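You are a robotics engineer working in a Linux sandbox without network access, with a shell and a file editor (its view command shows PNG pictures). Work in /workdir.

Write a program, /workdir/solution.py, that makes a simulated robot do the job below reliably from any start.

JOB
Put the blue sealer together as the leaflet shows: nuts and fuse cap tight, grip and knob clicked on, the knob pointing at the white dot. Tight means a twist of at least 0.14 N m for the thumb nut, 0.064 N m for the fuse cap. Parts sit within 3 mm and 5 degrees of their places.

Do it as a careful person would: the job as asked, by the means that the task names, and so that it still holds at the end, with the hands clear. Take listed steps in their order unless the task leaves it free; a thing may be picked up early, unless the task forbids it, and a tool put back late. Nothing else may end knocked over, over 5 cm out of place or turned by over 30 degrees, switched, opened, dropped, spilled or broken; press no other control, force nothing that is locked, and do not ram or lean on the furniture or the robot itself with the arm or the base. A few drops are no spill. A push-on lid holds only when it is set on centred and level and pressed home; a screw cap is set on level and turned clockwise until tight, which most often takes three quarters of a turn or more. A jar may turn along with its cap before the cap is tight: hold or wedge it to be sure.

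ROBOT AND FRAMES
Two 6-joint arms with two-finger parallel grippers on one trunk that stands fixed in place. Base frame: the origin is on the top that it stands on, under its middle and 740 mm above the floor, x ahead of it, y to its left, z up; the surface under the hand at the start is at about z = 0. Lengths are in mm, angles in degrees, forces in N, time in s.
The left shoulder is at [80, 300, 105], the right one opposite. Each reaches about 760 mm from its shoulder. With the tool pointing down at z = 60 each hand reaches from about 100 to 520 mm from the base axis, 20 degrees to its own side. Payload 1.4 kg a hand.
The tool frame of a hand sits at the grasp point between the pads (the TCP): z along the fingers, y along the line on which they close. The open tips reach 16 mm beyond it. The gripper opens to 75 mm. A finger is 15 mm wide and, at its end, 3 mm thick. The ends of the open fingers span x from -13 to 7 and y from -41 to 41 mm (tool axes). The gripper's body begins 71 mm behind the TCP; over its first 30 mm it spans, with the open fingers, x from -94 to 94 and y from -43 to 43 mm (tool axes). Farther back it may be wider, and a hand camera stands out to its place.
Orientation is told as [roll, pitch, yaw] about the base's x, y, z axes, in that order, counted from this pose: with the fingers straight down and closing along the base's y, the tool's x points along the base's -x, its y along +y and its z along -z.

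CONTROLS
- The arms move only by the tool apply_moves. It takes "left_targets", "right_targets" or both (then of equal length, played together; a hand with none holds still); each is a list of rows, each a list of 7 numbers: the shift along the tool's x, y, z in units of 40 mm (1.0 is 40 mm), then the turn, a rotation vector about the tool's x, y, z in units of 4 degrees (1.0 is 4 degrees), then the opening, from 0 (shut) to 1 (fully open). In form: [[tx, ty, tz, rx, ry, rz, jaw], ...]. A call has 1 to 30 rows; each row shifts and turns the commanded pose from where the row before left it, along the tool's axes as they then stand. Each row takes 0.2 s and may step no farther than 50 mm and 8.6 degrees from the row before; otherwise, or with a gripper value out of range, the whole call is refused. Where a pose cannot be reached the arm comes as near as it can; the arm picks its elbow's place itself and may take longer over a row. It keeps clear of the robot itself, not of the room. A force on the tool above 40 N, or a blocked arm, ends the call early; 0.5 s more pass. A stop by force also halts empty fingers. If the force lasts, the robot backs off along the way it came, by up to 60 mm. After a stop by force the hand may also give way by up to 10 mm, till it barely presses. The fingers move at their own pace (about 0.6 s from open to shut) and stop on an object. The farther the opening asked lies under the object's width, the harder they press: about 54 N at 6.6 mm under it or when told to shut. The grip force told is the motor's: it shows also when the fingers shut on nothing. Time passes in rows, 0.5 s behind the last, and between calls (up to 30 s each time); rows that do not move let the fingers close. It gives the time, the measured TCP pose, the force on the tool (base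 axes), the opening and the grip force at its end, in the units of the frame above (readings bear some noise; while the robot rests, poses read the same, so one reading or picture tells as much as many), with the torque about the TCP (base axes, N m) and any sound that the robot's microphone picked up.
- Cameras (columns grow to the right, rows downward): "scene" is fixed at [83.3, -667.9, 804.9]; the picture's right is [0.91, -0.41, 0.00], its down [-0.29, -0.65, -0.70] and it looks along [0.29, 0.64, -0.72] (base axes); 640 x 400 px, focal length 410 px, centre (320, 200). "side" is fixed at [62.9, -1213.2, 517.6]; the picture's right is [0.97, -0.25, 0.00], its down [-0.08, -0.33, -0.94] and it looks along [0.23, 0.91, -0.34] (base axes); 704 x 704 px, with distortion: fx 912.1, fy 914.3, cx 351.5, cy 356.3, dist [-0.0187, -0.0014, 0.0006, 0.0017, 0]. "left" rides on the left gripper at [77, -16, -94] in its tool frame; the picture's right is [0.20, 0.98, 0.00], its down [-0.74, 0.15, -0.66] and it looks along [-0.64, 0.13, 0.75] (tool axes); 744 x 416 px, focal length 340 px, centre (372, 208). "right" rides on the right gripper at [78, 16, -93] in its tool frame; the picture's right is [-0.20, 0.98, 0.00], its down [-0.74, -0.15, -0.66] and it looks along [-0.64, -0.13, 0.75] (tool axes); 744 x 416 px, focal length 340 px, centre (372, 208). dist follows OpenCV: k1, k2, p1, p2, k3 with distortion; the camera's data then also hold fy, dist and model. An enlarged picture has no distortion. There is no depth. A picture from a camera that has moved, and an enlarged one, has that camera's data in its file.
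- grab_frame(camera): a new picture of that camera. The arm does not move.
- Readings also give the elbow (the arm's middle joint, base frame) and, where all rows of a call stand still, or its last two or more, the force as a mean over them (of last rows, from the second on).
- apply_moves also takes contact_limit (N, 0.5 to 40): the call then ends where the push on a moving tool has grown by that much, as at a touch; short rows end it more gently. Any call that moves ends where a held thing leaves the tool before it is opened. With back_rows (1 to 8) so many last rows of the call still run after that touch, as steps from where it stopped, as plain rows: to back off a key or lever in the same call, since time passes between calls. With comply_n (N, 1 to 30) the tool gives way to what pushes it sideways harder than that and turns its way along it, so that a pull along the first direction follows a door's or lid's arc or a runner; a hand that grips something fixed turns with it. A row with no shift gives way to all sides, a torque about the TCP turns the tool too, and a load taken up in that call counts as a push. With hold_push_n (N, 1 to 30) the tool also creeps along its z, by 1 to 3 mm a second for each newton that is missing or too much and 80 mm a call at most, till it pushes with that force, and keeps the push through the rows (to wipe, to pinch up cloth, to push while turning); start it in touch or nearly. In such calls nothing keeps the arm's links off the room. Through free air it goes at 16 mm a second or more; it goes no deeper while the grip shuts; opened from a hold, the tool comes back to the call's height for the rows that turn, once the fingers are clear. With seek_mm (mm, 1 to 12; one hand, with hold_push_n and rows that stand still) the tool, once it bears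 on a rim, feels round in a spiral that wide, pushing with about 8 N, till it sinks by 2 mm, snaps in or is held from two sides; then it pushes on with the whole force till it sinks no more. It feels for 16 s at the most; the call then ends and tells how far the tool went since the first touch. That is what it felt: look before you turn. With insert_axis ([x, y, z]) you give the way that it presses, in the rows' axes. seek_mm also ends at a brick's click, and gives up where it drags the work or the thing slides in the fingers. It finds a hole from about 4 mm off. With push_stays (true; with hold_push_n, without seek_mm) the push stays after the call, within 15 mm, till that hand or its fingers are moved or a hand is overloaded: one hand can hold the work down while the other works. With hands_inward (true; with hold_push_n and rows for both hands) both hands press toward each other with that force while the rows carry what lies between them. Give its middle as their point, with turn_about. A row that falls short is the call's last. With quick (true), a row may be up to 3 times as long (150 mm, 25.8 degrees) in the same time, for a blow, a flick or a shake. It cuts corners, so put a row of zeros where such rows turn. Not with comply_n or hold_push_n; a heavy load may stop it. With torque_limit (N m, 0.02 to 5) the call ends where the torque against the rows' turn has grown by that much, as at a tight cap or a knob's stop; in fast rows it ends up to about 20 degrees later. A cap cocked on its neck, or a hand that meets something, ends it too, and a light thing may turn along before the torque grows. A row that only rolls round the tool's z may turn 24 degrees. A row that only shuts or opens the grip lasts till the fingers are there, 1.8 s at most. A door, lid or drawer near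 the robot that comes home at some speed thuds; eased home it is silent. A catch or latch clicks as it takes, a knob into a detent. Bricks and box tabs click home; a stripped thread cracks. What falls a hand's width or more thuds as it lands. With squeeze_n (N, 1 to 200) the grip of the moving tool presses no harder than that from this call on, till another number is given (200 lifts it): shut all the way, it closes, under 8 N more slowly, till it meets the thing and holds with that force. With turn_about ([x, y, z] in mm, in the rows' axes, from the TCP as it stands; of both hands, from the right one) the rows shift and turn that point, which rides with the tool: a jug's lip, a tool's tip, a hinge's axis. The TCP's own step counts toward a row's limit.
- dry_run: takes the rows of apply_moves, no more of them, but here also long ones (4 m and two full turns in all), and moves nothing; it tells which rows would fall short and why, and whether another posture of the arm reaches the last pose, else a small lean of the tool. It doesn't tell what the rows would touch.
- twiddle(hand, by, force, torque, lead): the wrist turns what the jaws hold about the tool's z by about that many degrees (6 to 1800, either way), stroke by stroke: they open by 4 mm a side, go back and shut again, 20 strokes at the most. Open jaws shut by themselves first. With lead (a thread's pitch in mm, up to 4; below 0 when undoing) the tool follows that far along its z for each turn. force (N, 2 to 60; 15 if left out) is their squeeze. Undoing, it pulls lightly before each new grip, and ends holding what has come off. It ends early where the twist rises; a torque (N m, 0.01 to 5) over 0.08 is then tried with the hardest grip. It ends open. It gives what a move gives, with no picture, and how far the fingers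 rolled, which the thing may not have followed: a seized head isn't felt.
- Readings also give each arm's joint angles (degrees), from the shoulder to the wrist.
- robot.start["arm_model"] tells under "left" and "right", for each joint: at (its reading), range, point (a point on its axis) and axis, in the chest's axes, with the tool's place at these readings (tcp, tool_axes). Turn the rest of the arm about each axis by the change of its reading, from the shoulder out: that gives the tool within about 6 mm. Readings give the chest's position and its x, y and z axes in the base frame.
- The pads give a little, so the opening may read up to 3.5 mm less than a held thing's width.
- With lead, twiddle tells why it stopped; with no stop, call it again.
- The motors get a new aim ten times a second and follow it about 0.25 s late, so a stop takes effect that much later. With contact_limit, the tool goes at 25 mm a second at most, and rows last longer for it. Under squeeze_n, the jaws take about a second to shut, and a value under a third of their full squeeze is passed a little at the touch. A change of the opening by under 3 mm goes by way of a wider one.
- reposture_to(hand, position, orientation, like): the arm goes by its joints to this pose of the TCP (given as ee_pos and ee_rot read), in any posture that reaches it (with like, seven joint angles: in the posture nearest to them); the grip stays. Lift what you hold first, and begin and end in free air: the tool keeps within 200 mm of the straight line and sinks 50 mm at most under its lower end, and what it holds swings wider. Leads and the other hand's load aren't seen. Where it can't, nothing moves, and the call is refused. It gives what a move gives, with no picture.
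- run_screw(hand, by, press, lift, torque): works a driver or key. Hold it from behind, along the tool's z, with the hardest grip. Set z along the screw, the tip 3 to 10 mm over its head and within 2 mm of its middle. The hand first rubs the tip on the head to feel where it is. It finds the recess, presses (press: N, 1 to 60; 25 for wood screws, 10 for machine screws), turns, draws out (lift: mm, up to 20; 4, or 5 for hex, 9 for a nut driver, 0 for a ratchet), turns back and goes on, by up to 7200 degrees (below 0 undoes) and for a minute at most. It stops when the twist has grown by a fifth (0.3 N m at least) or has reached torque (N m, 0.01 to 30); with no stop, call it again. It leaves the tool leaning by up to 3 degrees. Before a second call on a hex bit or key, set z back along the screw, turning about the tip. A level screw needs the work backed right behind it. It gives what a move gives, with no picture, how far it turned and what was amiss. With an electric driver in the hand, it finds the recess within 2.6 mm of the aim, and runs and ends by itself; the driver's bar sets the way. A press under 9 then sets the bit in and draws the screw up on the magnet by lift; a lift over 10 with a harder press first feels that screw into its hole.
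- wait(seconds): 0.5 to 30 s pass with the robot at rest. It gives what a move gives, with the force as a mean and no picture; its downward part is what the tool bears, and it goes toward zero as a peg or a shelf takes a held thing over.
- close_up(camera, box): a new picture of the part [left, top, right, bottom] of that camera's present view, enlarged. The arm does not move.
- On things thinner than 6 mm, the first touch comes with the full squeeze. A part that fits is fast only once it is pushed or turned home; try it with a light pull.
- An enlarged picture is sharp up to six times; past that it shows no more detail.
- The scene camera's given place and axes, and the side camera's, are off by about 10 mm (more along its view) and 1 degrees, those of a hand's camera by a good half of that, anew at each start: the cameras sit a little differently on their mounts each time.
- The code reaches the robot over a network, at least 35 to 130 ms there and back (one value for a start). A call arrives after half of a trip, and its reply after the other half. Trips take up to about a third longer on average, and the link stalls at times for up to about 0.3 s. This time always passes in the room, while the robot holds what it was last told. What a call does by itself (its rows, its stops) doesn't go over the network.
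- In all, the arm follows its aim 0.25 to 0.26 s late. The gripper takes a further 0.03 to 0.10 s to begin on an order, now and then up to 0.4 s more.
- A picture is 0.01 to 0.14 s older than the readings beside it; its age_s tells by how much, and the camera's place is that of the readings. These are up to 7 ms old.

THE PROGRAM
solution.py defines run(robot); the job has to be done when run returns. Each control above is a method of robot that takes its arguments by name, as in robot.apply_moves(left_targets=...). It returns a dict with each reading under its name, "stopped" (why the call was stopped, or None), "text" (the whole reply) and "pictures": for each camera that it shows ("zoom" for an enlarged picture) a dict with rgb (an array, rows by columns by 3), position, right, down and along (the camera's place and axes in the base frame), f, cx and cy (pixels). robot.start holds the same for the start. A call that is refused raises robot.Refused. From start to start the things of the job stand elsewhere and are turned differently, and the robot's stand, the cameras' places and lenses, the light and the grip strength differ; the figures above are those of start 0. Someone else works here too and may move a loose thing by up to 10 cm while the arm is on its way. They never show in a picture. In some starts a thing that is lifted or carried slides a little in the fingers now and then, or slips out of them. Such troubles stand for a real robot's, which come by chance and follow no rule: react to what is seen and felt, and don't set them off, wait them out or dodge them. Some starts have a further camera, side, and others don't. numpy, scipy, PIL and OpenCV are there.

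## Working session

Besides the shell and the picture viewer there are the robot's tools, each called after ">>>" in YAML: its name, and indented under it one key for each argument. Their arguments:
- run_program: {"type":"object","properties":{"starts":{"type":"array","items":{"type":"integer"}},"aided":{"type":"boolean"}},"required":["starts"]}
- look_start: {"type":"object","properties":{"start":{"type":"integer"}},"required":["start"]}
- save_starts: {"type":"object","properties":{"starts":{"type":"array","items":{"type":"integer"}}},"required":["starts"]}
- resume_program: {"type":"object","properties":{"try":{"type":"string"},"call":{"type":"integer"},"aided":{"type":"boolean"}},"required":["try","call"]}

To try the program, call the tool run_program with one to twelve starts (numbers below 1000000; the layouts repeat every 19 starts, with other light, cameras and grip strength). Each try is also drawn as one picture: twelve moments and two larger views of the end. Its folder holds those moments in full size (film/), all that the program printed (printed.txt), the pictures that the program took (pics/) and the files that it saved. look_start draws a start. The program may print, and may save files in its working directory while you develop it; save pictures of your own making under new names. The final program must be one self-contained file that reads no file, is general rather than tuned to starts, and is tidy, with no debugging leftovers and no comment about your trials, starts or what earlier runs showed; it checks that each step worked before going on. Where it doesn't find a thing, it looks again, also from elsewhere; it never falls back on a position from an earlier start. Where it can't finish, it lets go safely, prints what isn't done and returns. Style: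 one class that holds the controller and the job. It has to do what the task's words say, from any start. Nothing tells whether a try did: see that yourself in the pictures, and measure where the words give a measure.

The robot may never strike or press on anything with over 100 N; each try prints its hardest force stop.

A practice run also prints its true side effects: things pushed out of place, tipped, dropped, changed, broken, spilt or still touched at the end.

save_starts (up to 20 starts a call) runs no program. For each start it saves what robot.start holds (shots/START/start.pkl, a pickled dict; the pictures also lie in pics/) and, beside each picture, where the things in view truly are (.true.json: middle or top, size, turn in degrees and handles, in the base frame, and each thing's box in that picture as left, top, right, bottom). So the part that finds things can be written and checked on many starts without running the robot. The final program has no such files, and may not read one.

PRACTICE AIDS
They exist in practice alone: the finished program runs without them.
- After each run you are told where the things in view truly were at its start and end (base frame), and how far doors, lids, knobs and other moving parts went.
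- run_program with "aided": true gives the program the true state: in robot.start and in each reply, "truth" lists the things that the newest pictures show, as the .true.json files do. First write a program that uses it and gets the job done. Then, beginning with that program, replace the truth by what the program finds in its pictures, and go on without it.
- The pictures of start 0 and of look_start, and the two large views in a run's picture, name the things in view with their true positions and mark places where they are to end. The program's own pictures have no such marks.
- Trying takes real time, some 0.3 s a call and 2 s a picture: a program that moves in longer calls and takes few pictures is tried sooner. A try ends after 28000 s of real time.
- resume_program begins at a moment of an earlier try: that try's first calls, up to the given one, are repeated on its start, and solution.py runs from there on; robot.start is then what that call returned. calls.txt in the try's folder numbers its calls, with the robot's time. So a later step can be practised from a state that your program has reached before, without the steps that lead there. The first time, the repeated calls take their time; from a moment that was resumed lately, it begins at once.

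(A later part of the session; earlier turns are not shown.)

```bash
cd /workdir; ls; ls dev | head -100; wc -l src/*.py; cat src/a_geometry.py
```

```text
__pycache__
dev
pics
runs
shots
solution.py
src
start0
truth_tab.py
__pycache__
a.py
acq.py
al.py
al2.py
al3.py
armerr.py
armerr2.py
armerr7.pkl
base5.pkl
base7.pkl
be.pkl
be.py
build.py
c1.py
c2.py
c3.py
c4.py
cache
cal.pkl
cal_base.py
cal_base2.py
cal_base3.py
cal_base4.py
cal_finger.py
cal_parts.py
calib.py
cams5.pkl
d1.py
d2.py
drops.py
ds.py
e1.py
ed.py
f1.py
f2.py
fake.py
fr.py
g.py
harness.py
j1.py
k1.py
k2.py
k3.py
k4.py
kin.py
lf.py
lib.py
lk.py
lv.py
mi.py
mk.sh
mkcache.py
mkload.py
mkround.py
mkseq.py
mkset.py
models.py
n.py
o.py
o2.py
p1.py
p2.py
p3.py
p4.py
pp.py
q.py
r.py
rob.py
room.pkl
sb.py
seq.pkl
set.pkl
sh.py
sight.pkl
sq.py
src_020
src_021
src_022
src_023
st1.py
st2.py
st3.py
sv.py
t.py
t1.py
t2.py
t3.py
t4.py
t5.py
top.py
tr.py
tri.py
tri2.py
u.py
util.py
v.py
vis.py
vw.py
w.py
   172 src/a_geometry.py
   351 src/b_vision.py
   273 src/c_models.py
   519 src/d_job.py
   215 src/e_find.py
   126 src/f_plan.py
   325 src/g_handle.py
   347 src/h_fit.py
  2328 total
"""Puts the blue sealer together with two arms.

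Every thing is modelled as a few convex bodies whose edges are fitted to the hand cameras' pictures.
The fingers calibrate the cameras' mounts and the sealer's base calibrates the arms. Each part is then
found, picked, measured in the hand, set in its place and checked, in the order of the leaflet.
Lengths are in mm and angles in degrees; a pose is a 4 x 4 matrix.
"""
from contextlib import suppress
from dataclasses import dataclass
from types import SimpleNamespace

import cv2
import numpy as np
from scipy import fft
from scipy.linalg import block_diag
from scipy.optimize import least_squares
from scipy.spatial import ConvexHull
from scipy.spatial.distance import cdist
from scipy.spatial.transform import Rotation

# ---------------------------------------------------------------- geometry

X, Y, Z = range(3)
SAME = np.eye(4)
DOWN = np.diag([-1.0, 1, -1, 1])


def shift(x=0.0, y=0.0, z=0.0):
    offset = np.stack(np.broadcast_arrays(x, y, z), -1)
    pose = np.tile(SAME, offset.shape[:-1] + (1, 1))
    pose[..., :3, 3] = offset
    return pose


def turn(axis, degrees):
    angle = np.radians(degrees)
    pose = np.tile(SAME, angle.shape + (1, 1))
    a, b = (axis + 1) % 3, (axis + 2) % 3
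    pose[..., a, a] = pose[..., b, b] = np.cos(angle)
    pose[..., a, b], pose[..., b, a] = -np.sin(angle), np.sin(angle)
    return pose


def nudge(step):
    """The motion given by a shift and a rotation vector."""
    step = np.asarray(step, float)
    pose = shift(*step.T[:3])
    pose[..., :3, :3] = Rotation.from_rotvec(step[..., 3:], degrees=True).as_matrix()
    return pose


def step_between(one, other):
    """The shift and rotation vector, in the axes of one pose, that lead to the other."""
    pose = inverse(one) @ other
    return np.concatenate([pose[..., :3, 3], Rotation.from_matrix(pose[..., :3, :3]).as_rotvec(degrees=True)], -1)


def inverse(pose):
    return np.linalg.inv(pose)


def apply(pose, points):
    return np.asarray(points, float) @ np.swapaxes(pose[..., :3, :3], -1, -2) + pose[..., None, :3, 3]


def place_of(pose):
    return pose[..., :3, 3]


def yaw_of(pose):
    return np.degrees(np.arctan2(pose[..., 1, 0], pose[..., 0, 0]))


def levelled(pose, z):
    return shift(*pose[:2, 3], z) @ turn(Z, yaw_of(pose))


def length(vector):
    return np.linalg.norm(vector, axis=-1)


def unit(vector):
    return vector / np.maximum(length(vector), 1e-9)[..., None]


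def grid(*values):
    """All combinations of the given values, one to a row."""
    return np.stack(np.meshgrid(*values, indexing="ij"), -1).reshape(-1, len(values)).astype(float)


# ---------------------------------------------------------------- the arms

SIDES = {"left": 1, "right": -1}
OTHER = {"left": "right", "right": "left"}
ROOTS = {hand: shift(60, 300 * side, 105) for hand, side in SIDES.items()}
LOWEST = np.array([-148, -88, -68, -178, -88, -118.0])
HIGHEST = np.array([148, 118, 85, -2, 88, 118.0])
LINKS = ((Y, (20, 0, 0)), (Y, (0, 0, 264)), (Y, (245, 0, 60)), (X, (0, 0, -74)), (Z, (0, 0, 0)))
FLANGE = shift(-44, 0, -166.3) @ DOWN


def links(root, joints):
    """The poses of an arm's links, from the shoulder to the tool."""
    poses = [root @ turn(Z, joints[..., 0])]
    for i, (axis, offset) in enumerate(LINKS, 1):
        poses.append(poses[-1] @ shift(*offset) @ turn(axis, joints[..., i]))
    return poses + [poses[-1] @ FLANGE]


def tool_at(root, joints):
    return links(root, joints)[-1]


def joints_for(root, tool):
    """The joint angles that bring the tool to a pose; where it is out of reach, the elbow's is out of its range."""
    wrist = inverse(root) @ tool @ inverse(FLANGE)
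    x, y, z = np.moveaxis(place_of(wrist), -1, 0)
    swing = np.degrees(np.arctan2(y, x))
    axes = turn(Z, -swing) @ wrist
    pitch = np.arctan2(axes[..., 0, 2], axes[..., 2, 2])
    out, up = np.hypot(x, y) - 20 + 74 * np.sin(pitch), z + 74 * np.cos(pitch)
    span, upper, fore = np.hypot(out, up), 264, np.hypot(245, 60)
    shoulder = np.arctan2(out, up) - np.arccos(np.clip((upper ** 2 + span ** 2 - fore ** 2) / (2 * upper * span), -1, 1))
    elbow = np.arccos(np.clip((span ** 2 - upper ** 2 - fore ** 2) / (2 * upper * fore), -1, 1)) - np.arctan2(245, 60)
    lean, roll = -np.arcsin(np.clip(axes[..., 1, 2], -1, 1)), np.arctan2(axes[..., 1, 0], axes[..., 1, 1])
    return np.degrees(np.stack([np.radians(swing), shoulder, elbow, pitch - shoulder - elbow, lean, roll], -1))


def read_tool(reply, hand):
    roll, pitch, yaw = reply[hand + "_ee_rot"]
    return shift(*reply[hand + "_ee_pos"]) @ turn(Z, yaw) @ turn(Y, pitch) @ turn(X, roll) @ DOWN


def read_camera(picture):
    camera = shift(*picture["position"])
    camera[:3, :3] = Rotation.from_matrix(np.transpose([picture[axis] for axis in ("right", "down", "along")])).as_matrix()
    return camera


def beads(start, end, radius, count):
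    return np.c_[np.linspace(start, end, count), np.full(count, radius)]


# Balls (x, y, z, radius) that fill the links, by the link's number, the left hand, and a finger, from its pad outward.
LINK_BALLS = {1: beads((0, 0, 40), (0, 0, 264), 42, 6), 2: beads((0, 0, 60), (245, 0, 60), 40, 7), 3: beads((50, 0, -74), (72, 0, -74), 42, 2)}
HAND_BALLS = np.r_[beads((-44, 0, -170), (-44, 0, -105), 35, 3), beads((-10, 0, -120), (55, 0, -103), 12, 4), [(80, -16, -100, 22)],
                   beads((6, -32, -76), (6, 32, -76), 15, 4), beads((-82, -32, -82), (-82, 32, -82), 19, 4)]
FINGER_BALLS = np.r_[beads((4, 1.4, 15), (-4, 1.4, 15), 1.4, 4), beads((4.5, 2, 9), (-8, 2, 9), 2, 4),
                     beads((4.5, 2.6, 1), (-14, 2.6, 1), 2.6, 4), beads((4, 3.6, -10), (-22, 3.6, -10), 3.6, 4),
                     beads((2, 6, -24), (-32, 5, -24), 6, 4), beads((0, 10, -42), (-48, 7, -42), 9, 4),
                     beads((-2, 12, -60), (-88, 6, -62), 12, 5)]


def hand_balls(hand, opening, load=()):
    """The middles, in the tool's frame, and the radii of the balls that fill a hand and what it holds."""
    groups = [HAND_BALLS * [1, SIDES[hand], 1, 1], FINGER_BALLS, FINGER_BALLS * [1, -1, 1, 1], np.reshape(load, (-1, 4))]
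    travel = np.outer(np.repeat([0, 0.5, -0.5, 0], [len(group) for group in groups]), (0, 1, 0))
    return np.vstack(groups)[:, :3] + np.multiply.outer(opening, travel), np.vstack(groups)[:, 3]


def arm_balls(hand, root, joints, opening, load=()):
    """The middles and radii of the balls that fill an arm, from the shoulder out."""
    poses = links(root, joints)
    groups = [(link, balls[:, :3], balls[:, 3]) for link, balls in LINK_BALLS.items()] + [(6, *hand_balls(hand, opening, load))]
    return np.concatenate([apply(poses[link], middles) for link, middles, _ in groups], -2), np.concatenate([radii for *_, radii in groups])


def apart(middles, radii, others, sizes):
    """How far each of some sets of balls stays from other balls, less a margin that grows with their size."""
    both = radii[:, None] + sizes
    both += (0.35 * both).clip(None, 25)
    return np.array([(cdist(balls, others) - both).min() for balls in middles])
```

```bash
cd /workdir; cat src/d_job.py
```

```text
# ---------------------------------------------------------------- the job

FULL_OPENING = 75.0
ROW_MM, ROW_DEGREES = 42.0, 7.5
SAFE_HEIGHT = 65.0  # above whatever may lie unseen on the table
PARKED = np.array([0, -40, 18, -14, 0, 0.0])
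FRICTION = np.array([0.25, 0.52, 0.46, 0.37, 0.35, 0.34])  # how far each joint trails its command
MOST_SAG = np.array([2.5, 4, 6, 2.5, 2, 2])
MOST_BIAS = np.array([4, 4, 4, 1.5, 1.5, 1.5])
RUN_UP = np.array([0.75, 0.9, 0.9, -0.9, -0.8, 0.8])  # the way from just above a posture into it


class Setback(Exception):
    """A step did not work out and has to be tried anew."""


@dataclass(eq=False)
class Part:
    """A part that is not yet in its place: where it lies, or how it is held, or where it was lost."""
    kind: SimpleNamespace
    pose: np.ndarray = None
    in_hand: np.ndarray = None
    grasp: int = None
    lost_at: np.ndarray = None
    fallen: bool = False
    clicked: bool = False
    pushes: int = 0
    insertions: int = 0
    false_finds: int = 0
    suspect: bool = False

    def middle(self):
        return self.lost_at if self.pose is None else apply(self.pose, self.kind.middle)[0]

    def lose(self, fallen=True):
        self.lost_at, self.pose, self.in_hand, self.fallen = self.middle(), None, None, self.fallen or fallen

    def caught_at(self, opening):
        width = self.kind.widths[self.grasp]
        return opening > max(width - 4.5, 1)


class SealerAssembly:
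    """Drives both arms through the assembly."""

    def __init__(self, robot):
        self.robot, self.reply = robot, robot.start
        self.random = np.random.default_rng(1)
        self.read = {hand: read_tool(self.reply, hand) for hand in SIDES}
        self.aim, self.aimless = dict(self.read), set(SIDES)
        self.jaw = dict.fromkeys(SIDES, FULL_OPENING)
        self.roots, self.offsets = dict(ROOTS), {hand: np.zeros(6) for hand in SIDES}
        self.sag, self.arrivals = {hand: np.zeros(6) for hand in SIDES}, dict.fromkeys(SIDES, 0)
        self.told_mount = {hand: inverse(self.read[hand]) @ read_camera(robot.start["pictures"][hand]) for hand in SIDES}
        self.mount = dict(self.told_mount)
        self.grey = {hand: np.median(hue_of(LOGS[robot.start["pictures"][hand]["rgb"]]), (0, 1)) for hand in SIDES}
        self.load = dict.fromkeys(SIDES)
        self.base, self.base_lost, self.sealer, self.fixtures = None, False, list(BASE), []
        self.parts, self.done = [Part(kind) for kind, _ in STEPS], []
        self.first_mount, self.survey_views, self.first_places, self.setbacks = None, [], [], 0
        self.mistakes, self.refused = [], {hand: [] for hand in SIDES}
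        self.limits = np.array([(-200, -390, 90), (570, 390, 800)], float)

    def note(self, *words):
        pass

    # -------- state

    def joints(self, hand):
        """The true joint angles, worked out from the tool's pose, which is told more finely than they are."""
        return joints_for(ROOTS[hand], self.read[hand]) + self.offsets[hand]

    def tool(self, hand):
        return tool_at(self.roots[hand], self.joints(hand))

    def opening(self, hand):
        return self.reply[hand + "_grip_width"]

    def call(self, control, **arguments):
        try:
            reply = getattr(self.robot, control)(**arguments)
        except self.robot.Refused as refusal:
            raise Setback(f"{control} was refused: {refusal}") from refusal
        if "left_ee_pos" in reply:
            self.reply, self.read = reply, {hand: read_tool(reply, hand) for hand in SIDES}
        for part in self.parts[:1]:
            part.clicked |= part.kind.clicks and "snap" in str(reply.get("heard"))
        return reply

    def check_loads(self):
        """Takes note of a load that has slipped out of the fingers."""
        for hand, part in self.load.items():
            if part is not None and not part.caught_at(self.opening(hand)):
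                part.pose, self.load[hand] = self.tool(hand) @ part.in_hand, None
                part.lose()
                raise Setback(f"the {part.kind.name} slipped out of the {hand} hand")

    def fitted(self):
        return [STEPS[number] for number in self.done]

    def set_done(self, numbers):
        """Takes note of which steps are done, and of the sealer's shape after them."""
        self.done = numbers
        self.sealer = BASE + [body for kind, goal in self.fitted() for body in placed(kind.bodies, goal)]

    # -------- what is in the way

    def things(self, without=()):
        """The bodies and pose of everything that stands in the room."""
        loose = [(part.kind.bodies, part.pose) for part in self.parts if part.pose is not None and part not in without]
        bench = [] if self.base is None else [(self.sealer, self.base), (NEXT_PLACE, shift(470, self.base[1, 3] - 440) @ LEANING)]
        return [(STAND, SAME)] + self.fixtures + loose + bench

    def gaps(self, middles, radii, without=(), floor=True):
        """How far balls stay from the things, the walls and the table; beyond 30 mm, only roughly."""
        gaps = np.minimum(middles - self.limits[0], self.limits[1] - middles)[..., :2 + floor].min(-1) - radii
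        radii = np.broadcast_to(radii, gaps.shape)
        for bodies, pose in self.things(without):
            corners = corners_of(bodies)
            near = length(middles - apply(pose, corners.mean(0))) - radii < length(corners - corners.mean(0)).max() + 30
            gaps[near] = np.minimum(gaps[near], distance_to(bodies, apply(inverse(pose), middles[near])) - radii[near])
        return gaps

    def clearance(self, hand, joints, opening, load=(), without=(), other=None, aloof=0):
        """How far the arm, in each of the given postures, stays from everything. The robot itself keeps it well
        away from its trunk and shoulders, and it is to stay `aloof` from the other arm."""
        joints, rival = np.atleast_2d(joints), OTHER[hand]
        middles, radii = arm_balls(hand, self.roots[hand], joints, opening, load)
        upper_arm, wrist, body = len(LINK_BALLS[1]), sum(map(len, LINK_BALLS.values())), len(radii) - len(load)
        gaps = self.gaps(middles[:, upper_arm:], radii[upper_arm:], without).min(1)
        gaps = np.minimum(gaps, self.limits[1, Y] - middles[:, upper_arm - 1:upper_arm + 1, Y].max(1) - radii[upper_arm - 1] - 22)
        gaps = np.minimum(gaps, (distance_to(STAND, middles[:, upper_arm:body]) - radii[upper_arm:body]).min(1) - 26)
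        for i in range(upper_arm + 4):
            gaps = np.minimum(gaps, (length(middles[:, wrist:] - middles[:, i:i + 1]) - radii[wrist:] - radii[i]).min(1) - 18 * (i < upper_arm))
        others = arm_balls(rival, self.roots[rival], self.joints(rival) if other is None else other, self.opening(rival),
                           () if self.load[rival] in without else self.load_balls(rival))
        return np.minimum(gaps, apart(middles, radii, *others) - aloof)

    def height(self, hand, joints, load=()):
        """How far above the table a hand and its load stay."""
        middles, radii = arm_balls(hand, self.roots[hand], joints, self.jaw[hand], load)
        return (middles[..., Z] - radii).min(-1)

    def leeway(self, hand, joints):
        """How many degrees a posture keeps from the ends of the joints' travel, or from having the wrist over the shoulder."""
        read = joints - self.offsets[hand]
        shoulder, elbow, wrist = np.moveaxis(np.radians(read[..., 1:4].cumsum(-1)), -1, 0)
        out = 20 + 264 * np.sin(shoulder) + 245 * np.cos(elbow) + 60 * np.sin(elbow) - 74 * np.sin(wrist)
        return np.min([np.minimum(read - LOWEST, HIGHEST - read).min(-1), joints[..., 2] - LOWEST[2], (out - 45) / 5], 0)

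    def load_balls(self, hand):
        part = self.load[hand]
        return () if part is None else np.c_[apply(part.in_hand, part.kind.balls[:, :3]), part.kind.balls[:, 3]]

    # -------- moving

    def play(self, hand, poses, **options):
        """Commands the tool through poses (as the robot reads them), in rows as long as may be."""
        path, stretch = [self.aim[hand]], 3 if options.get("quick") else 1
        for pose in poses:
            step = step_between(path[-1], pose)
            count = int(max(length(step[:3]) / (ROW_MM + 6), length(step[3:]) / (ROW_DEGREES + 0.8)) / stretch) + 1
            path += list(path[-1] @ nudge(np.outer(np.arange(1, count + 1) / count, step)))
        for first in range(0, len(path) - 1, 30):
            some = np.array(path[first:first + 31])
            rows = np.c_[step_between(some[:-1], some[1:]) / [40, 40, 40, 4, 4, 4], np.full(len(some) - 1, self.jaw[hand] / FULL_OPENING)]
            reply = self.call("apply_moves", **{hand + "_targets": rows.tolist()}, **options)
            short = any("out of reach" in key for key in reply)
            self.aim[hand] = some[-1]
            if reply["stopped"] or short:
                self.aim[hand] = self.read[hand]
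                self.aimless.add(hand)
            self.check_loads()
            if short and length(step_between(self.aim[hand], path[-1])) > 15:
                self.refused[hand] += [self.joints(hand), joints_for(ROOTS[hand], path[-1]) + self.offsets[hand]]
                return "out of reach"
            if reply["stopped"] and "left the tool" in reply["stopped"] and self.load[hand] is None:
                return self.play(hand, path[-1:], **options)
            if reply["stopped"]:
                return reply["stopped"]
        return None

    def route(self, hand, goal):
        """Postures that lead to the goal, on a low arch or by way of another, as clear of things as its ends allow."""
        start, load, root = self.joints(hand), self.load_balls(hand), self.roots[hand]
        opening = max(self.opening(hand), self.jaw[hand])
        ends = self.clearance(hand, np.array([start, goal]), opening, load)
        margin = np.minimum(ends[0] - 2 + np.arange(33), ends[1] - 2 + np.arange(33)[::-1])
        leeway = np.linspace(*self.leeway(hand, np.array([start, goal])), 33).clip(None, 3) - 0.5
        arch = shift(z=np.outer([0, 15, 30, 50, 75, 110], np.interp(np.arange(33), [0, 6, 26, 32], [0, 1, 1, 0])))
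        arches = joints_for(root, arch @ tool_at(root, np.linspace(start, goal, 33)))
        wildness = np.linspace(0, 1, 300)[:, None] ** 0.75
        vias = (start + goal) / 2 + wildness * (self.random.normal(size=(300, 6)) * [30, 45, 45, 40, 30, 30] - [0, 25, 5, -10, 0, 0])
        vias = vias.clip(LOWEST + 8, HIGHEST - 8)
        floor = np.linspace(*self.height(hand, np.array([start, goal]), load), 33).clip(None, SAFE_HEIGHT) - 3

        def paths(needed):
            yield from arches[(abs(np.diff(arches, axis=1)).max((1, 2)) < 20) & (self.random.random(6) > self.setbacks / 10)]
            for via in vias[self.clearance(hand, vias, opening, load) >= needed[16]]:
                yield np.vstack([np.linspace(start, via, 17)[:-1], np.linspace(via, goal, 17)])

        for needed in (np.minimum(margin, 15), np.minimum(margin, 6)):
            for path in paths(needed):
                if (self.leeway(hand, path) >= leeway).all() and (self.height(hand, path, load) >= floor).all() and all(
                        (self.clearance(hand, path[some], opening, load) >= needed[some]).all() for some in (np.s_[4::4], np.s_[1:])):
                    return path
        return self.detour(hand, np.array([start, goal]), opening, load)

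    def detour(self, hand, ends, opening, load):
        """A way into or out of a narrow place, from trees of postures that grow from both its ends till they meet."""
        def room(path):
            return np.c_[self.clearance(hand, path, opening, load), self.leeway(hand, path), self.height(hand, path, load)]

        least, trees = room(ends) - [2, 0.5, 3], [[end[None]] for end in ends]
        for count in range(300):
            target = (ends[count % 2] + PARKED) / 2 + self.random.normal(size=6) * 25
            for tree in (trees[count % 2], trees[1 - count % 2]):
                path = min(tree, key=lambda path: length(path[-1] - target))
                leg = np.linspace(path[-1], target, int(abs(target - path[-1]).max() / 2) + 2)[1:]
                needed = (least + abs(leg[:, None] - ends).max(2, keepdims=True) * [0.3, 0.1, 1]).min(1).clip(None, [8, 2.5, SAFE_HEIGHT - 3])
                tree.append(np.vstack([path, leg[:np.append((room(leg) >= needed).all(1), False).argmin()]]))
                target = tree[-1][-1]
            if np.array_equal(trees[0][-1][-1], trees[1][-1][-1]):
                return np.vstack([trees[0][-1], trees[1][-1][-2::-1]])
        raise Setback("there is no free way")

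    def take_aim(self, hand):
        """Aims an arm anew at where it is: after a stop, its commanded pose is known only roughly."""
        position, orientation, like = (self.reply[hand + key] for key in ("_ee_pos", "_ee_rot", "_joint angles"))
        aim = read_tool(self.reply, hand)
        with suppress(Setback):
            if not self.call("reposture_to", hand=hand, position=position, orientation=orientation, like=like)["stopped"]:
                self.aim[hand] = aim
                self.aimless.remove(hand)

    def go(self, hand, goal):
        """Moves through free air to a posture."""
        if hand in self.aimless:
            self.take_aim(hand)
        path = self.route(hand, goal)
        fine = np.vstack([np.linspace(a, b, 6)[1:] for a, b in zip(path, path[1:])])
        poses = tool_at(ROOTS[hand], fine - self.offsets[hand])
        steps = step_between(poses[:-1], poses[1:])
        effort = np.cumsum(np.maximum(length(steps[:, :3]) / ROW_MM, length(steps[:, 3:]) / ROW_DEGREES))
        marks = np.searchsorted(effort, np.linspace(0, effort[-1], int(effort[-1]) + 2)[1:-1])
        stopped = self.play(hand, [*poses[marks + 1], poses[-1]])
        self.sag[hand], self.arrivals[hand] = np.zeros(6), 0
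        if stopped:
            raise Setback(f"the {hand} arm was stopped: {stopped}")

    def posture(self, hand, tool):
        """The posture for a pose of the tool, which is leaned outward if it has to be to get there."""
        x, y, _ = place_of(inverse(self.roots[hand]) @ tool)
        radial = shift(*place_of(tool)) @ turn(Z, np.degrees(np.arctan2(y, x)))
        joints = joints_for(self.roots[hand], radial @ turn(Y, -np.arange(0, 40, 0.5)) @ inverse(radial) @ tool)
        within = self.leeway(hand, joints) > 1.5
        if not within.any():
            raise Setback("a pose is out of reach")
        return joints[within.argmax()]

    def lead(self, hand, postures, **options):
        """Leads the arm through postures, each joint aimed ahead by as much as sag and friction hold it back.
        Tells why it was stopped, if it was."""
        aims, trailing, heading = [], self.joints(hand), np.zeros(6)
        for posture in postures:
            moved = abs(posture - trailing) > 0.08
            heading, trailing = np.where(moved, np.sign(posture - trailing), heading), np.where(moved, posture, trailing)
< truncated lines 269-282 >
...       count = int(max(length(step[:3]), length(step[3:])) / pace) + 1
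            path += list(path[-1] @ nudge(np.outer(np.arange(1, count + 1) / count, step)))
        self.steer(hand, [self.posture(hand, tool) for tool in path[1:]])

    def learn_sag(self, hand, posture, share):
        """Puts a share of what the arm falls short of a posture down to sag, unless it is held up. Tells whether it is free."""
        free = length(self.reply[hand + "_wrist_force"]) < 5.5
        self.sag[hand] = (self.sag[hand] + free * share * (posture - self.joints(hand))).clip(-MOST_SAG, MOST_SAG)
        return free

    def arrive(self, hand, tool, within, points=((0, 0, 0),)):
        """Brings the tool to a pose near by, so that some points of it come within a distance of their places.
        The joints stick and have backlash, so they always come up to their angles from the same side."""
        goal = self.posture(hand, tool)
        places = apply(tool_at(self.roots[hand], goal), points)
        for attempt in range(6):
            self.steer(hand, goal - np.outer([1, 1, 2 / 3, 1 / 3, 0], RUN_UP))
            self.arrivals[hand] += 1
            free = self.learn_sag(hand, goal, 1 / min(self.arrivals[hand], 3))
            miss = length((apply(self.tool(hand), points) - places) * [1, 1, 0.5]).max()
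            self.note("arrive", attempt, miss, self.sag[hand].copy())
            if miss < within * (1 + attempt / 8) or not free:
                break

    def grip(self, hand, opening, **options):
        """Opens or shuts the fingers. Where they can't open that far, they are not left to wedge themselves."""
        self.jaw[hand] = min(opening, FULL_OPENING)
        self.play(hand, [self.aim[hand]], **options)
        if self.opening(hand) < self.jaw[hand] - 5:
            self.jaw[hand] = self.opening(hand) - 3
            self.play(hand, [self.aim[hand]])

    # -------- looking

    def blockers(self, hand, tool, opening):
        """What may block the sight of a hand's camera: its own fingers first, then the arms."""
        other = links(self.roots[OTHER[hand]], self.joints(OTHER[hand]))
        own = links(self.roots[hand], joints_for(self.roots[hand], tool))
        return ([(hand_bodies(opening), tool, 1.0), (LINK_BODIES[1], own[1], 0), (hand_bodies(self.opening(OTHER[hand])), other[6], 2.0)]
                + [(bodies, other[link], 0) for link, bodies in LINK_BODIES.items()])

    def look(self, hand, at=None):
        """A new picture from a hand's camera, enlarged round the given points."""
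        if at is None:
            picture = self.call("grab_frame", camera=hand)["pictures"][hand]
        else:
            whole = make_view(self.robot.start["pictures"][hand], self.tool(hand) @ self.mount[hand])
            pixels = project(whole, at).clip(0, whole.size)
            half = whole.size / 2 * np.clip((np.ptp(pixels, axis=0) / whole.size).max(), 0.25, 1)
            middle = ((pixels.min(0) + pixels.max(0)) / 2).clip(half, whole.size - half)
            picture = self.call("close_up", camera=hand, box=[round(x) for x in (*middle - half, *middle + half)])["pictures"]["zoom"]
        self.read[hand] = read_camera(picture) @ inverse(self.told_mount[hand])
        tool = self.tool(hand)
        view = make_view(picture, tool @ self.mount[hand], self.blockers(hand, tool, self.opening(hand)), self.grey[hand])
        view.hand, view.read = hand, self.joints(hand) - self.offsets[hand]
        return view

    def park(self, hand):
        if abs(self.joints(hand) - PARKED).max() > 8:
            self.go(hand, PARKED)

    def nearest(self, place):
        return min(SIDES, key=lambda hand: abs(length(place - place_of(self.roots[hand])) - 280))

    def vantage(self, hand, points, distance, worth=None, unlike=(), crossing=()):
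        """A posture from which a hand's camera sees the points well, from above or `crossing` some directions,
        and how well it sees each. Postures far from those in `unlike` are preferred."""
        across = len(crossing) > 0
        count = 5000 if across else 2500
        worth = np.ones(len(points)) if worth is None else worth
        lens = make_view(self.robot.start["pictures"][hand], self.mount[hand], [(hand_bodies(self.jaw[hand]), SAME, 4.0)])
        pixels = grid(np.arange(4, lens.size[0], 8), np.arange(4, lens.size[1], 8))
        rays = np.c_[(pixels - lens.centre) / lens.focal, np.ones(len(pixels))]
        free = np.pad(in_sight(lens, apply(lens.camera, 400 * rays)).reshape(lens.size // 8), 1)
        aims = points[self.random.choice(len(points), count, p=worth / worth.sum())]
        azimuth = np.degrees(np.arctan2(aims[:, 1] - 300 * SIDES[hand], aims[:, 0] - 60))
        pitch, lean, roll, right, down, far = self.random.uniform(
            (-60, -45 - 20 * across, -112, -0.5, -0.5, distance[0]), (15, 45 + 20 * across, 112, 0.5, -0.1, distance[1]), (count, 6)).T
        tools = turn(Z, azimuth) @ turn(Y, pitch) @ turn(X, lean) @ turn(Z, roll) @ DOWN
        sights = unit(np.c_[right, down, np.ones(count)]) * far[:, None]
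        tools = shift(*(aims - apply(tools @ lens.camera, sights[:, None])[:, 0]).T) @ tools
        joints = joints_for(self.roots[hand], tools)
        reached = (self.leeway(hand, joints) > 7) & (tools[:, Z, 3] > SAFE_HEIGHT + 25)
        joints, cameras = joints[reached], tools[reached] @ lens.camera
        local = apply(inverse(cameras), points)
        u, v = np.moveaxis(((local[..., :2] / local[..., 2:].clip(1) * lens.focal + lens.centre) // 8 + 1).clip(0, np.array(free.shape) - 1).astype(int), -1, 0)
        steep = (cameras[:, None, 2, 3] - points[:, 2]) / length(local)
        angle = (steep - 0.4) / 0.4
        if across:
            angle = (1 - (unit(place_of(cameras)[:, None] - points) @ np.transpose(crossing)) ** 2).prod(-1)
            angle *= np.interp(steep, [0.15, 0.35, 0.6, 0.9], [0, 1, 1, 0.5])
        quality = free[u, v] * angle.clip(0, 1) * (np.mean(distance) / length(local)).clip(0, 1) ** (2 - across)
        liking = 1 - abs(joints - self.joints(hand)).max(1) / 900
        if len(unlike):
            liking = np.min([length((joints - other) * [1, 1, 1, 1, 1, 0.5]).clip(0, 70) for other in unlike], 0)
        ranked = np.argsort(-(quality @ worth) * liking)[:700]
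        ranked = ranked[self.clearance(hand, joints[ranked], self.jaw[hand], self.load_balls(hand), aloof=30) > 18][:80 if across else 10]
        if not len(ranked):
            raise Setback("there is no place to look from")
        arms = self.blockers(hand, self.tool(hand), self.jaw[hand])[2:] + [(*thing, 0) for thing in self.things(self.parts)]
        for i in ranked:
            lens.camera = cameras[i]
            lens.blockers = arms + [(LINK_BODIES[1], links(self.roots[hand], joints[i])[1], 0)]
            quality[i] *= in_sight(lens, points + UP)
        best = max(ranked, key=lambda i: quality[i] @ worth * liking[i])
        return joints[best], quality[best]

    # -------- calibration

    def calibrate_mount(self, hand):
        """Finds where a hand's camera sits from the way it sees the fingers."""
        fingers = hand_bodies(self.opening(hand))
        tips = [(x, y, z) for x, z in ((0, 28), (0, -25)) for y in (-52, 52)]
        views = [self.look(hand), self.look(hand, apply(self.tool(hand), tips))]
        for view in views:
            view.camera, view.blockers = self.mount[hand], []
        shifts = grid(*[np.arange(-18, 18.1, 1.5)] * 3, [0], [0], [0])
        tool, score = fit(views, fingers, SAME, (6, 6, 6, 0.35, 0.35, 0.35), 10, search(views[:1], fingers, SAME, shifts, 2.5)[0])
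        if score < 0.4:
            raise Setback("the fingers were not made out")
        self.mount[hand] = inverse(tool) @ self.mount[hand]

    def locate_base(self, view):
        """The base's pose in a picture, wherever it stands, or None."""
        slack = (40, 40, 40, 6, 6, 6)

        def merit(pose):
            return likeness(view, self.sealer, pose) * (abs(pose[2, 3] - BASE_HEIGHT) < 45 and pose[2, 2] > 0.98)

        if self.base is not None:
            pose = fit([view], self.sealer, self.base, slack, 8)[0]
            if merit(pose) > 0.5:
                return pose
        blueness = LOGS[cv2.blur(view.rgb, (7, 7))] @ TINTS["blue"]
        blue = cv2.morphologyEx(np.uint8(blueness - np.median(blueness) > 0.5), cv2.MORPH_CLOSE, np.ones((11, 11)))
        thickness = cv2.distanceTransform(blue, cv2.DIST_L2, 3)
        middle = on_level(view, np.array(np.unravel_index(thickness.argmax(), thickness.shape)[::-1]), 35)
        pixel = view.focal / length(middle - place_of(view.camera))
        guesses = shift(*middle[:2], BASE_HEIGHT) @ turn(Z, np.arange(0, 360, 7.5)) @ shift(-15, 30)
        coarse = [search([view], BASE[:2], guess, steps_round(guess, view, spaced(64, 8), spaced(30, 30), along=spaced(104, 8)), 5 * pixel, 60)
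                  for guess in guesses]
        found = []
        for guess, _ in sorted(coarse, key=lambda result: -result[1])[:6]:
            for bodies, size in ((BASE[:2], 4), (self.sealer, 3), (self.sealer, 1.5)):
                steps = steps_round(guess, view, spaced(2 * size, size), spaced(6 * size, 3 * size), spaced(size, size), spaced(size, size / 2))
                guess = search([view], bodies, guess, steps, 0.8 * size * pixel)[0]
            found.append(fit([view], self.sealer, guess, slack, 10)[0])
        pose = max(found, key=merit)
        self.note("base", merit(pose))
        return pose if merit(pose) > 0.45 else None

    def calibrate_arms(self, poses, sightings, views):
        """Finds the errors of the arms, and the poses of things on the table, that explain the sightings best.
        A sighting is a view, the number of a thing, some points of it and the pose in which the camera saw it."""
        spread = np.r_[1, 1, 1, 3, 2, 3, 0.5, 0.3, 0.5, 0.35, 0.35, 0.35, 15, 6, 4, 0.7, 0.7, 0.01]
        hands, reads, things, marks, seen = map(np.array, zip(*[
            (view.hand, view.read, thing, mark, apply(pose, mark)[0]) for view, thing, points, pose in sightings for mark in points]))
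        first = {hand: joints_for(ROOTS[hand], read_tool(self.robot.start, hand)) for hand in SIDES}

        def adopt(values):
            for hand, (offsets, mount, root) in zip(SIDES, (values[:36].reshape(2, 18) * spread).reshape(2, 3, 6)):
                self.offsets[hand], self.mount[hand] = offsets, nudge(mount) @ self.first_mount[hand]
                self.roots[hand] = ROOTS[hand] @ nudge(root)
            x, y, yaw = values[36:].reshape(-1, 3).T * 50
            return shift(*(place_of(poses) + np.c_[x, y, 0 * x]).T) @ turn(Z, yaw) @ shift(*-place_of(poses).T) @ poses

        def misfit(values):
            points, misfits = apply(adopt(values)[things], marks[:, None]), [values]
            for hand in SIDES:
                mine = hands == hand
                tools = tool_at(self.roots[hand], np.vstack([first[hand], reads[mine]]) + self.offsets[hand])
                expected = apply(inverse(tools[1:] @ self.mount[hand]), points[mine])[:, 0]
                misfits += [(place_of(tools[0]) - self.robot.start[hand + "_ee_pos"]) / 4,
                            ((unit(expected) - unit(seen[mine])) * length(seen[mine])[:, None]).ravel()]
            return np.concatenate(misfits)

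        solution = least_squares(misfit, np.zeros(36 + 3 * len(poses)), loss="soft_l1", f_scale=2, max_nfev=25)
        poses = adopt(solution.x)
        self.note("misfit", len(sightings), np.sqrt(np.mean(solution.fun[len(solution.x):] ** 2)), np.median(abs(solution.fun[len(solution.x):])))
        for view in views:
            tool = tool_at(self.roots[view.hand], view.read + self.offsets[view.hand])
            view.camera, view.blockers[0] = tool @ self.mount[view.hand], (hand_bodies(FULL_OPENING), tool, 1.5)
        return poses

    def calibrate(self):
        """Finds the base and looks at it from several postures of each arm."""
        for hand in SIDES:
            self.play(hand, [shift(z=25) @ self.aim[hand]])
            self.park(hand)
            self.calibrate_mount(hand)
        self.first_mount, sightings, views = dict(self.mount), [], self.survey_views
        table = grid(np.arange(250, 500, 40), np.arange(-300, 420, 40), [BASE_HEIGHT])
        unseen = np.ones(len(table))
        for hand in SIDES:
            tried = []
            while sum(view.hand == hand for view, *_ in sightings) < 4:
                if len(tried) > 12:
                    raise Setback("the base was not found")
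                if self.base is None:
                    joints, quality = self.vantage(hand, table, (300, 450), unseen)
                    unseen *= 1 - 0.7 * quality
                else:
                    joints, _ = self.vantage(hand, apply(self.base, BASE_TOP), (180, 400), unlike=tried)
                tried.append(joints)
                self.go(hand, joints)
                views.append(self.look(hand))
                pose = self.locate_base(views[-1])
                if pose is not None:
                    sightings.append((views[-1], 0, marks_of(BASE), inverse(views[-1].camera) @ pose))
                    self.base, = self.calibrate_arms(levelled(pose, BASE_HEIGHT)[None], sightings, views)
            self.park(hand)

    def relocate_base(self):
        """Looks for the base anew, for it may have been moved."""
        hand = self.nearest(place_of(self.base))
        self.park(OTHER[hand])
        self.go(hand, self.vantage(hand, apply(self.base, BASE_TOP), (280, 420))[0])
        pose = self.locate_base(self.look(hand))
        if pose is None:
            raise Setback("the base was not found")
        self.base, self.base_lost = levelled(pose, BASE_HEIGHT), False

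    def recalibrate(self, views):
        """Calibrates the arms anew, with all things that have been found as landmarks."""
        parts = [part for part in self.parts if part.pose is not None and part.kind.name not in (PIN.name, FUSE.name)]
        things = [(BASE, self.base), *self.fixtures, *((part.kind.bodies, part.pose) for part in parts)]
        sightings = []
        for number, ((bodies, pose), part) in enumerate(zip(things, [None] * (len(things) - len(parts)) + parts)):
            slack = (10, 10, 10, 2, 2, 2) if part is None else (5, 5, 1, 0.3, 0.3, 2)
            for view in best_views(self.screened(views, [part], bodies), bodies, pose, 16 if part is None else 5):
                guess = search([view], bodies, pose, steps_round(pose, view, spaced(9, 1.5)), 1.3)[0]
                guess = fit([view], bodies, guess, slack, 5)[0]
                if likeness(view, bodies, guess) > 0.5:
                    sightings.append((view, number, marks_of(bodies), inverse(view.camera) @ guess))
        self.base, *poses = self.calibrate_arms(np.array([pose for _, pose in things]), sightings, views)
        self.fixtures = [(bodies, poses.pop(0)) for bodies, _ in self.fixtures]
        for part in parts:
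            part.pose = poses.pop(0)
```

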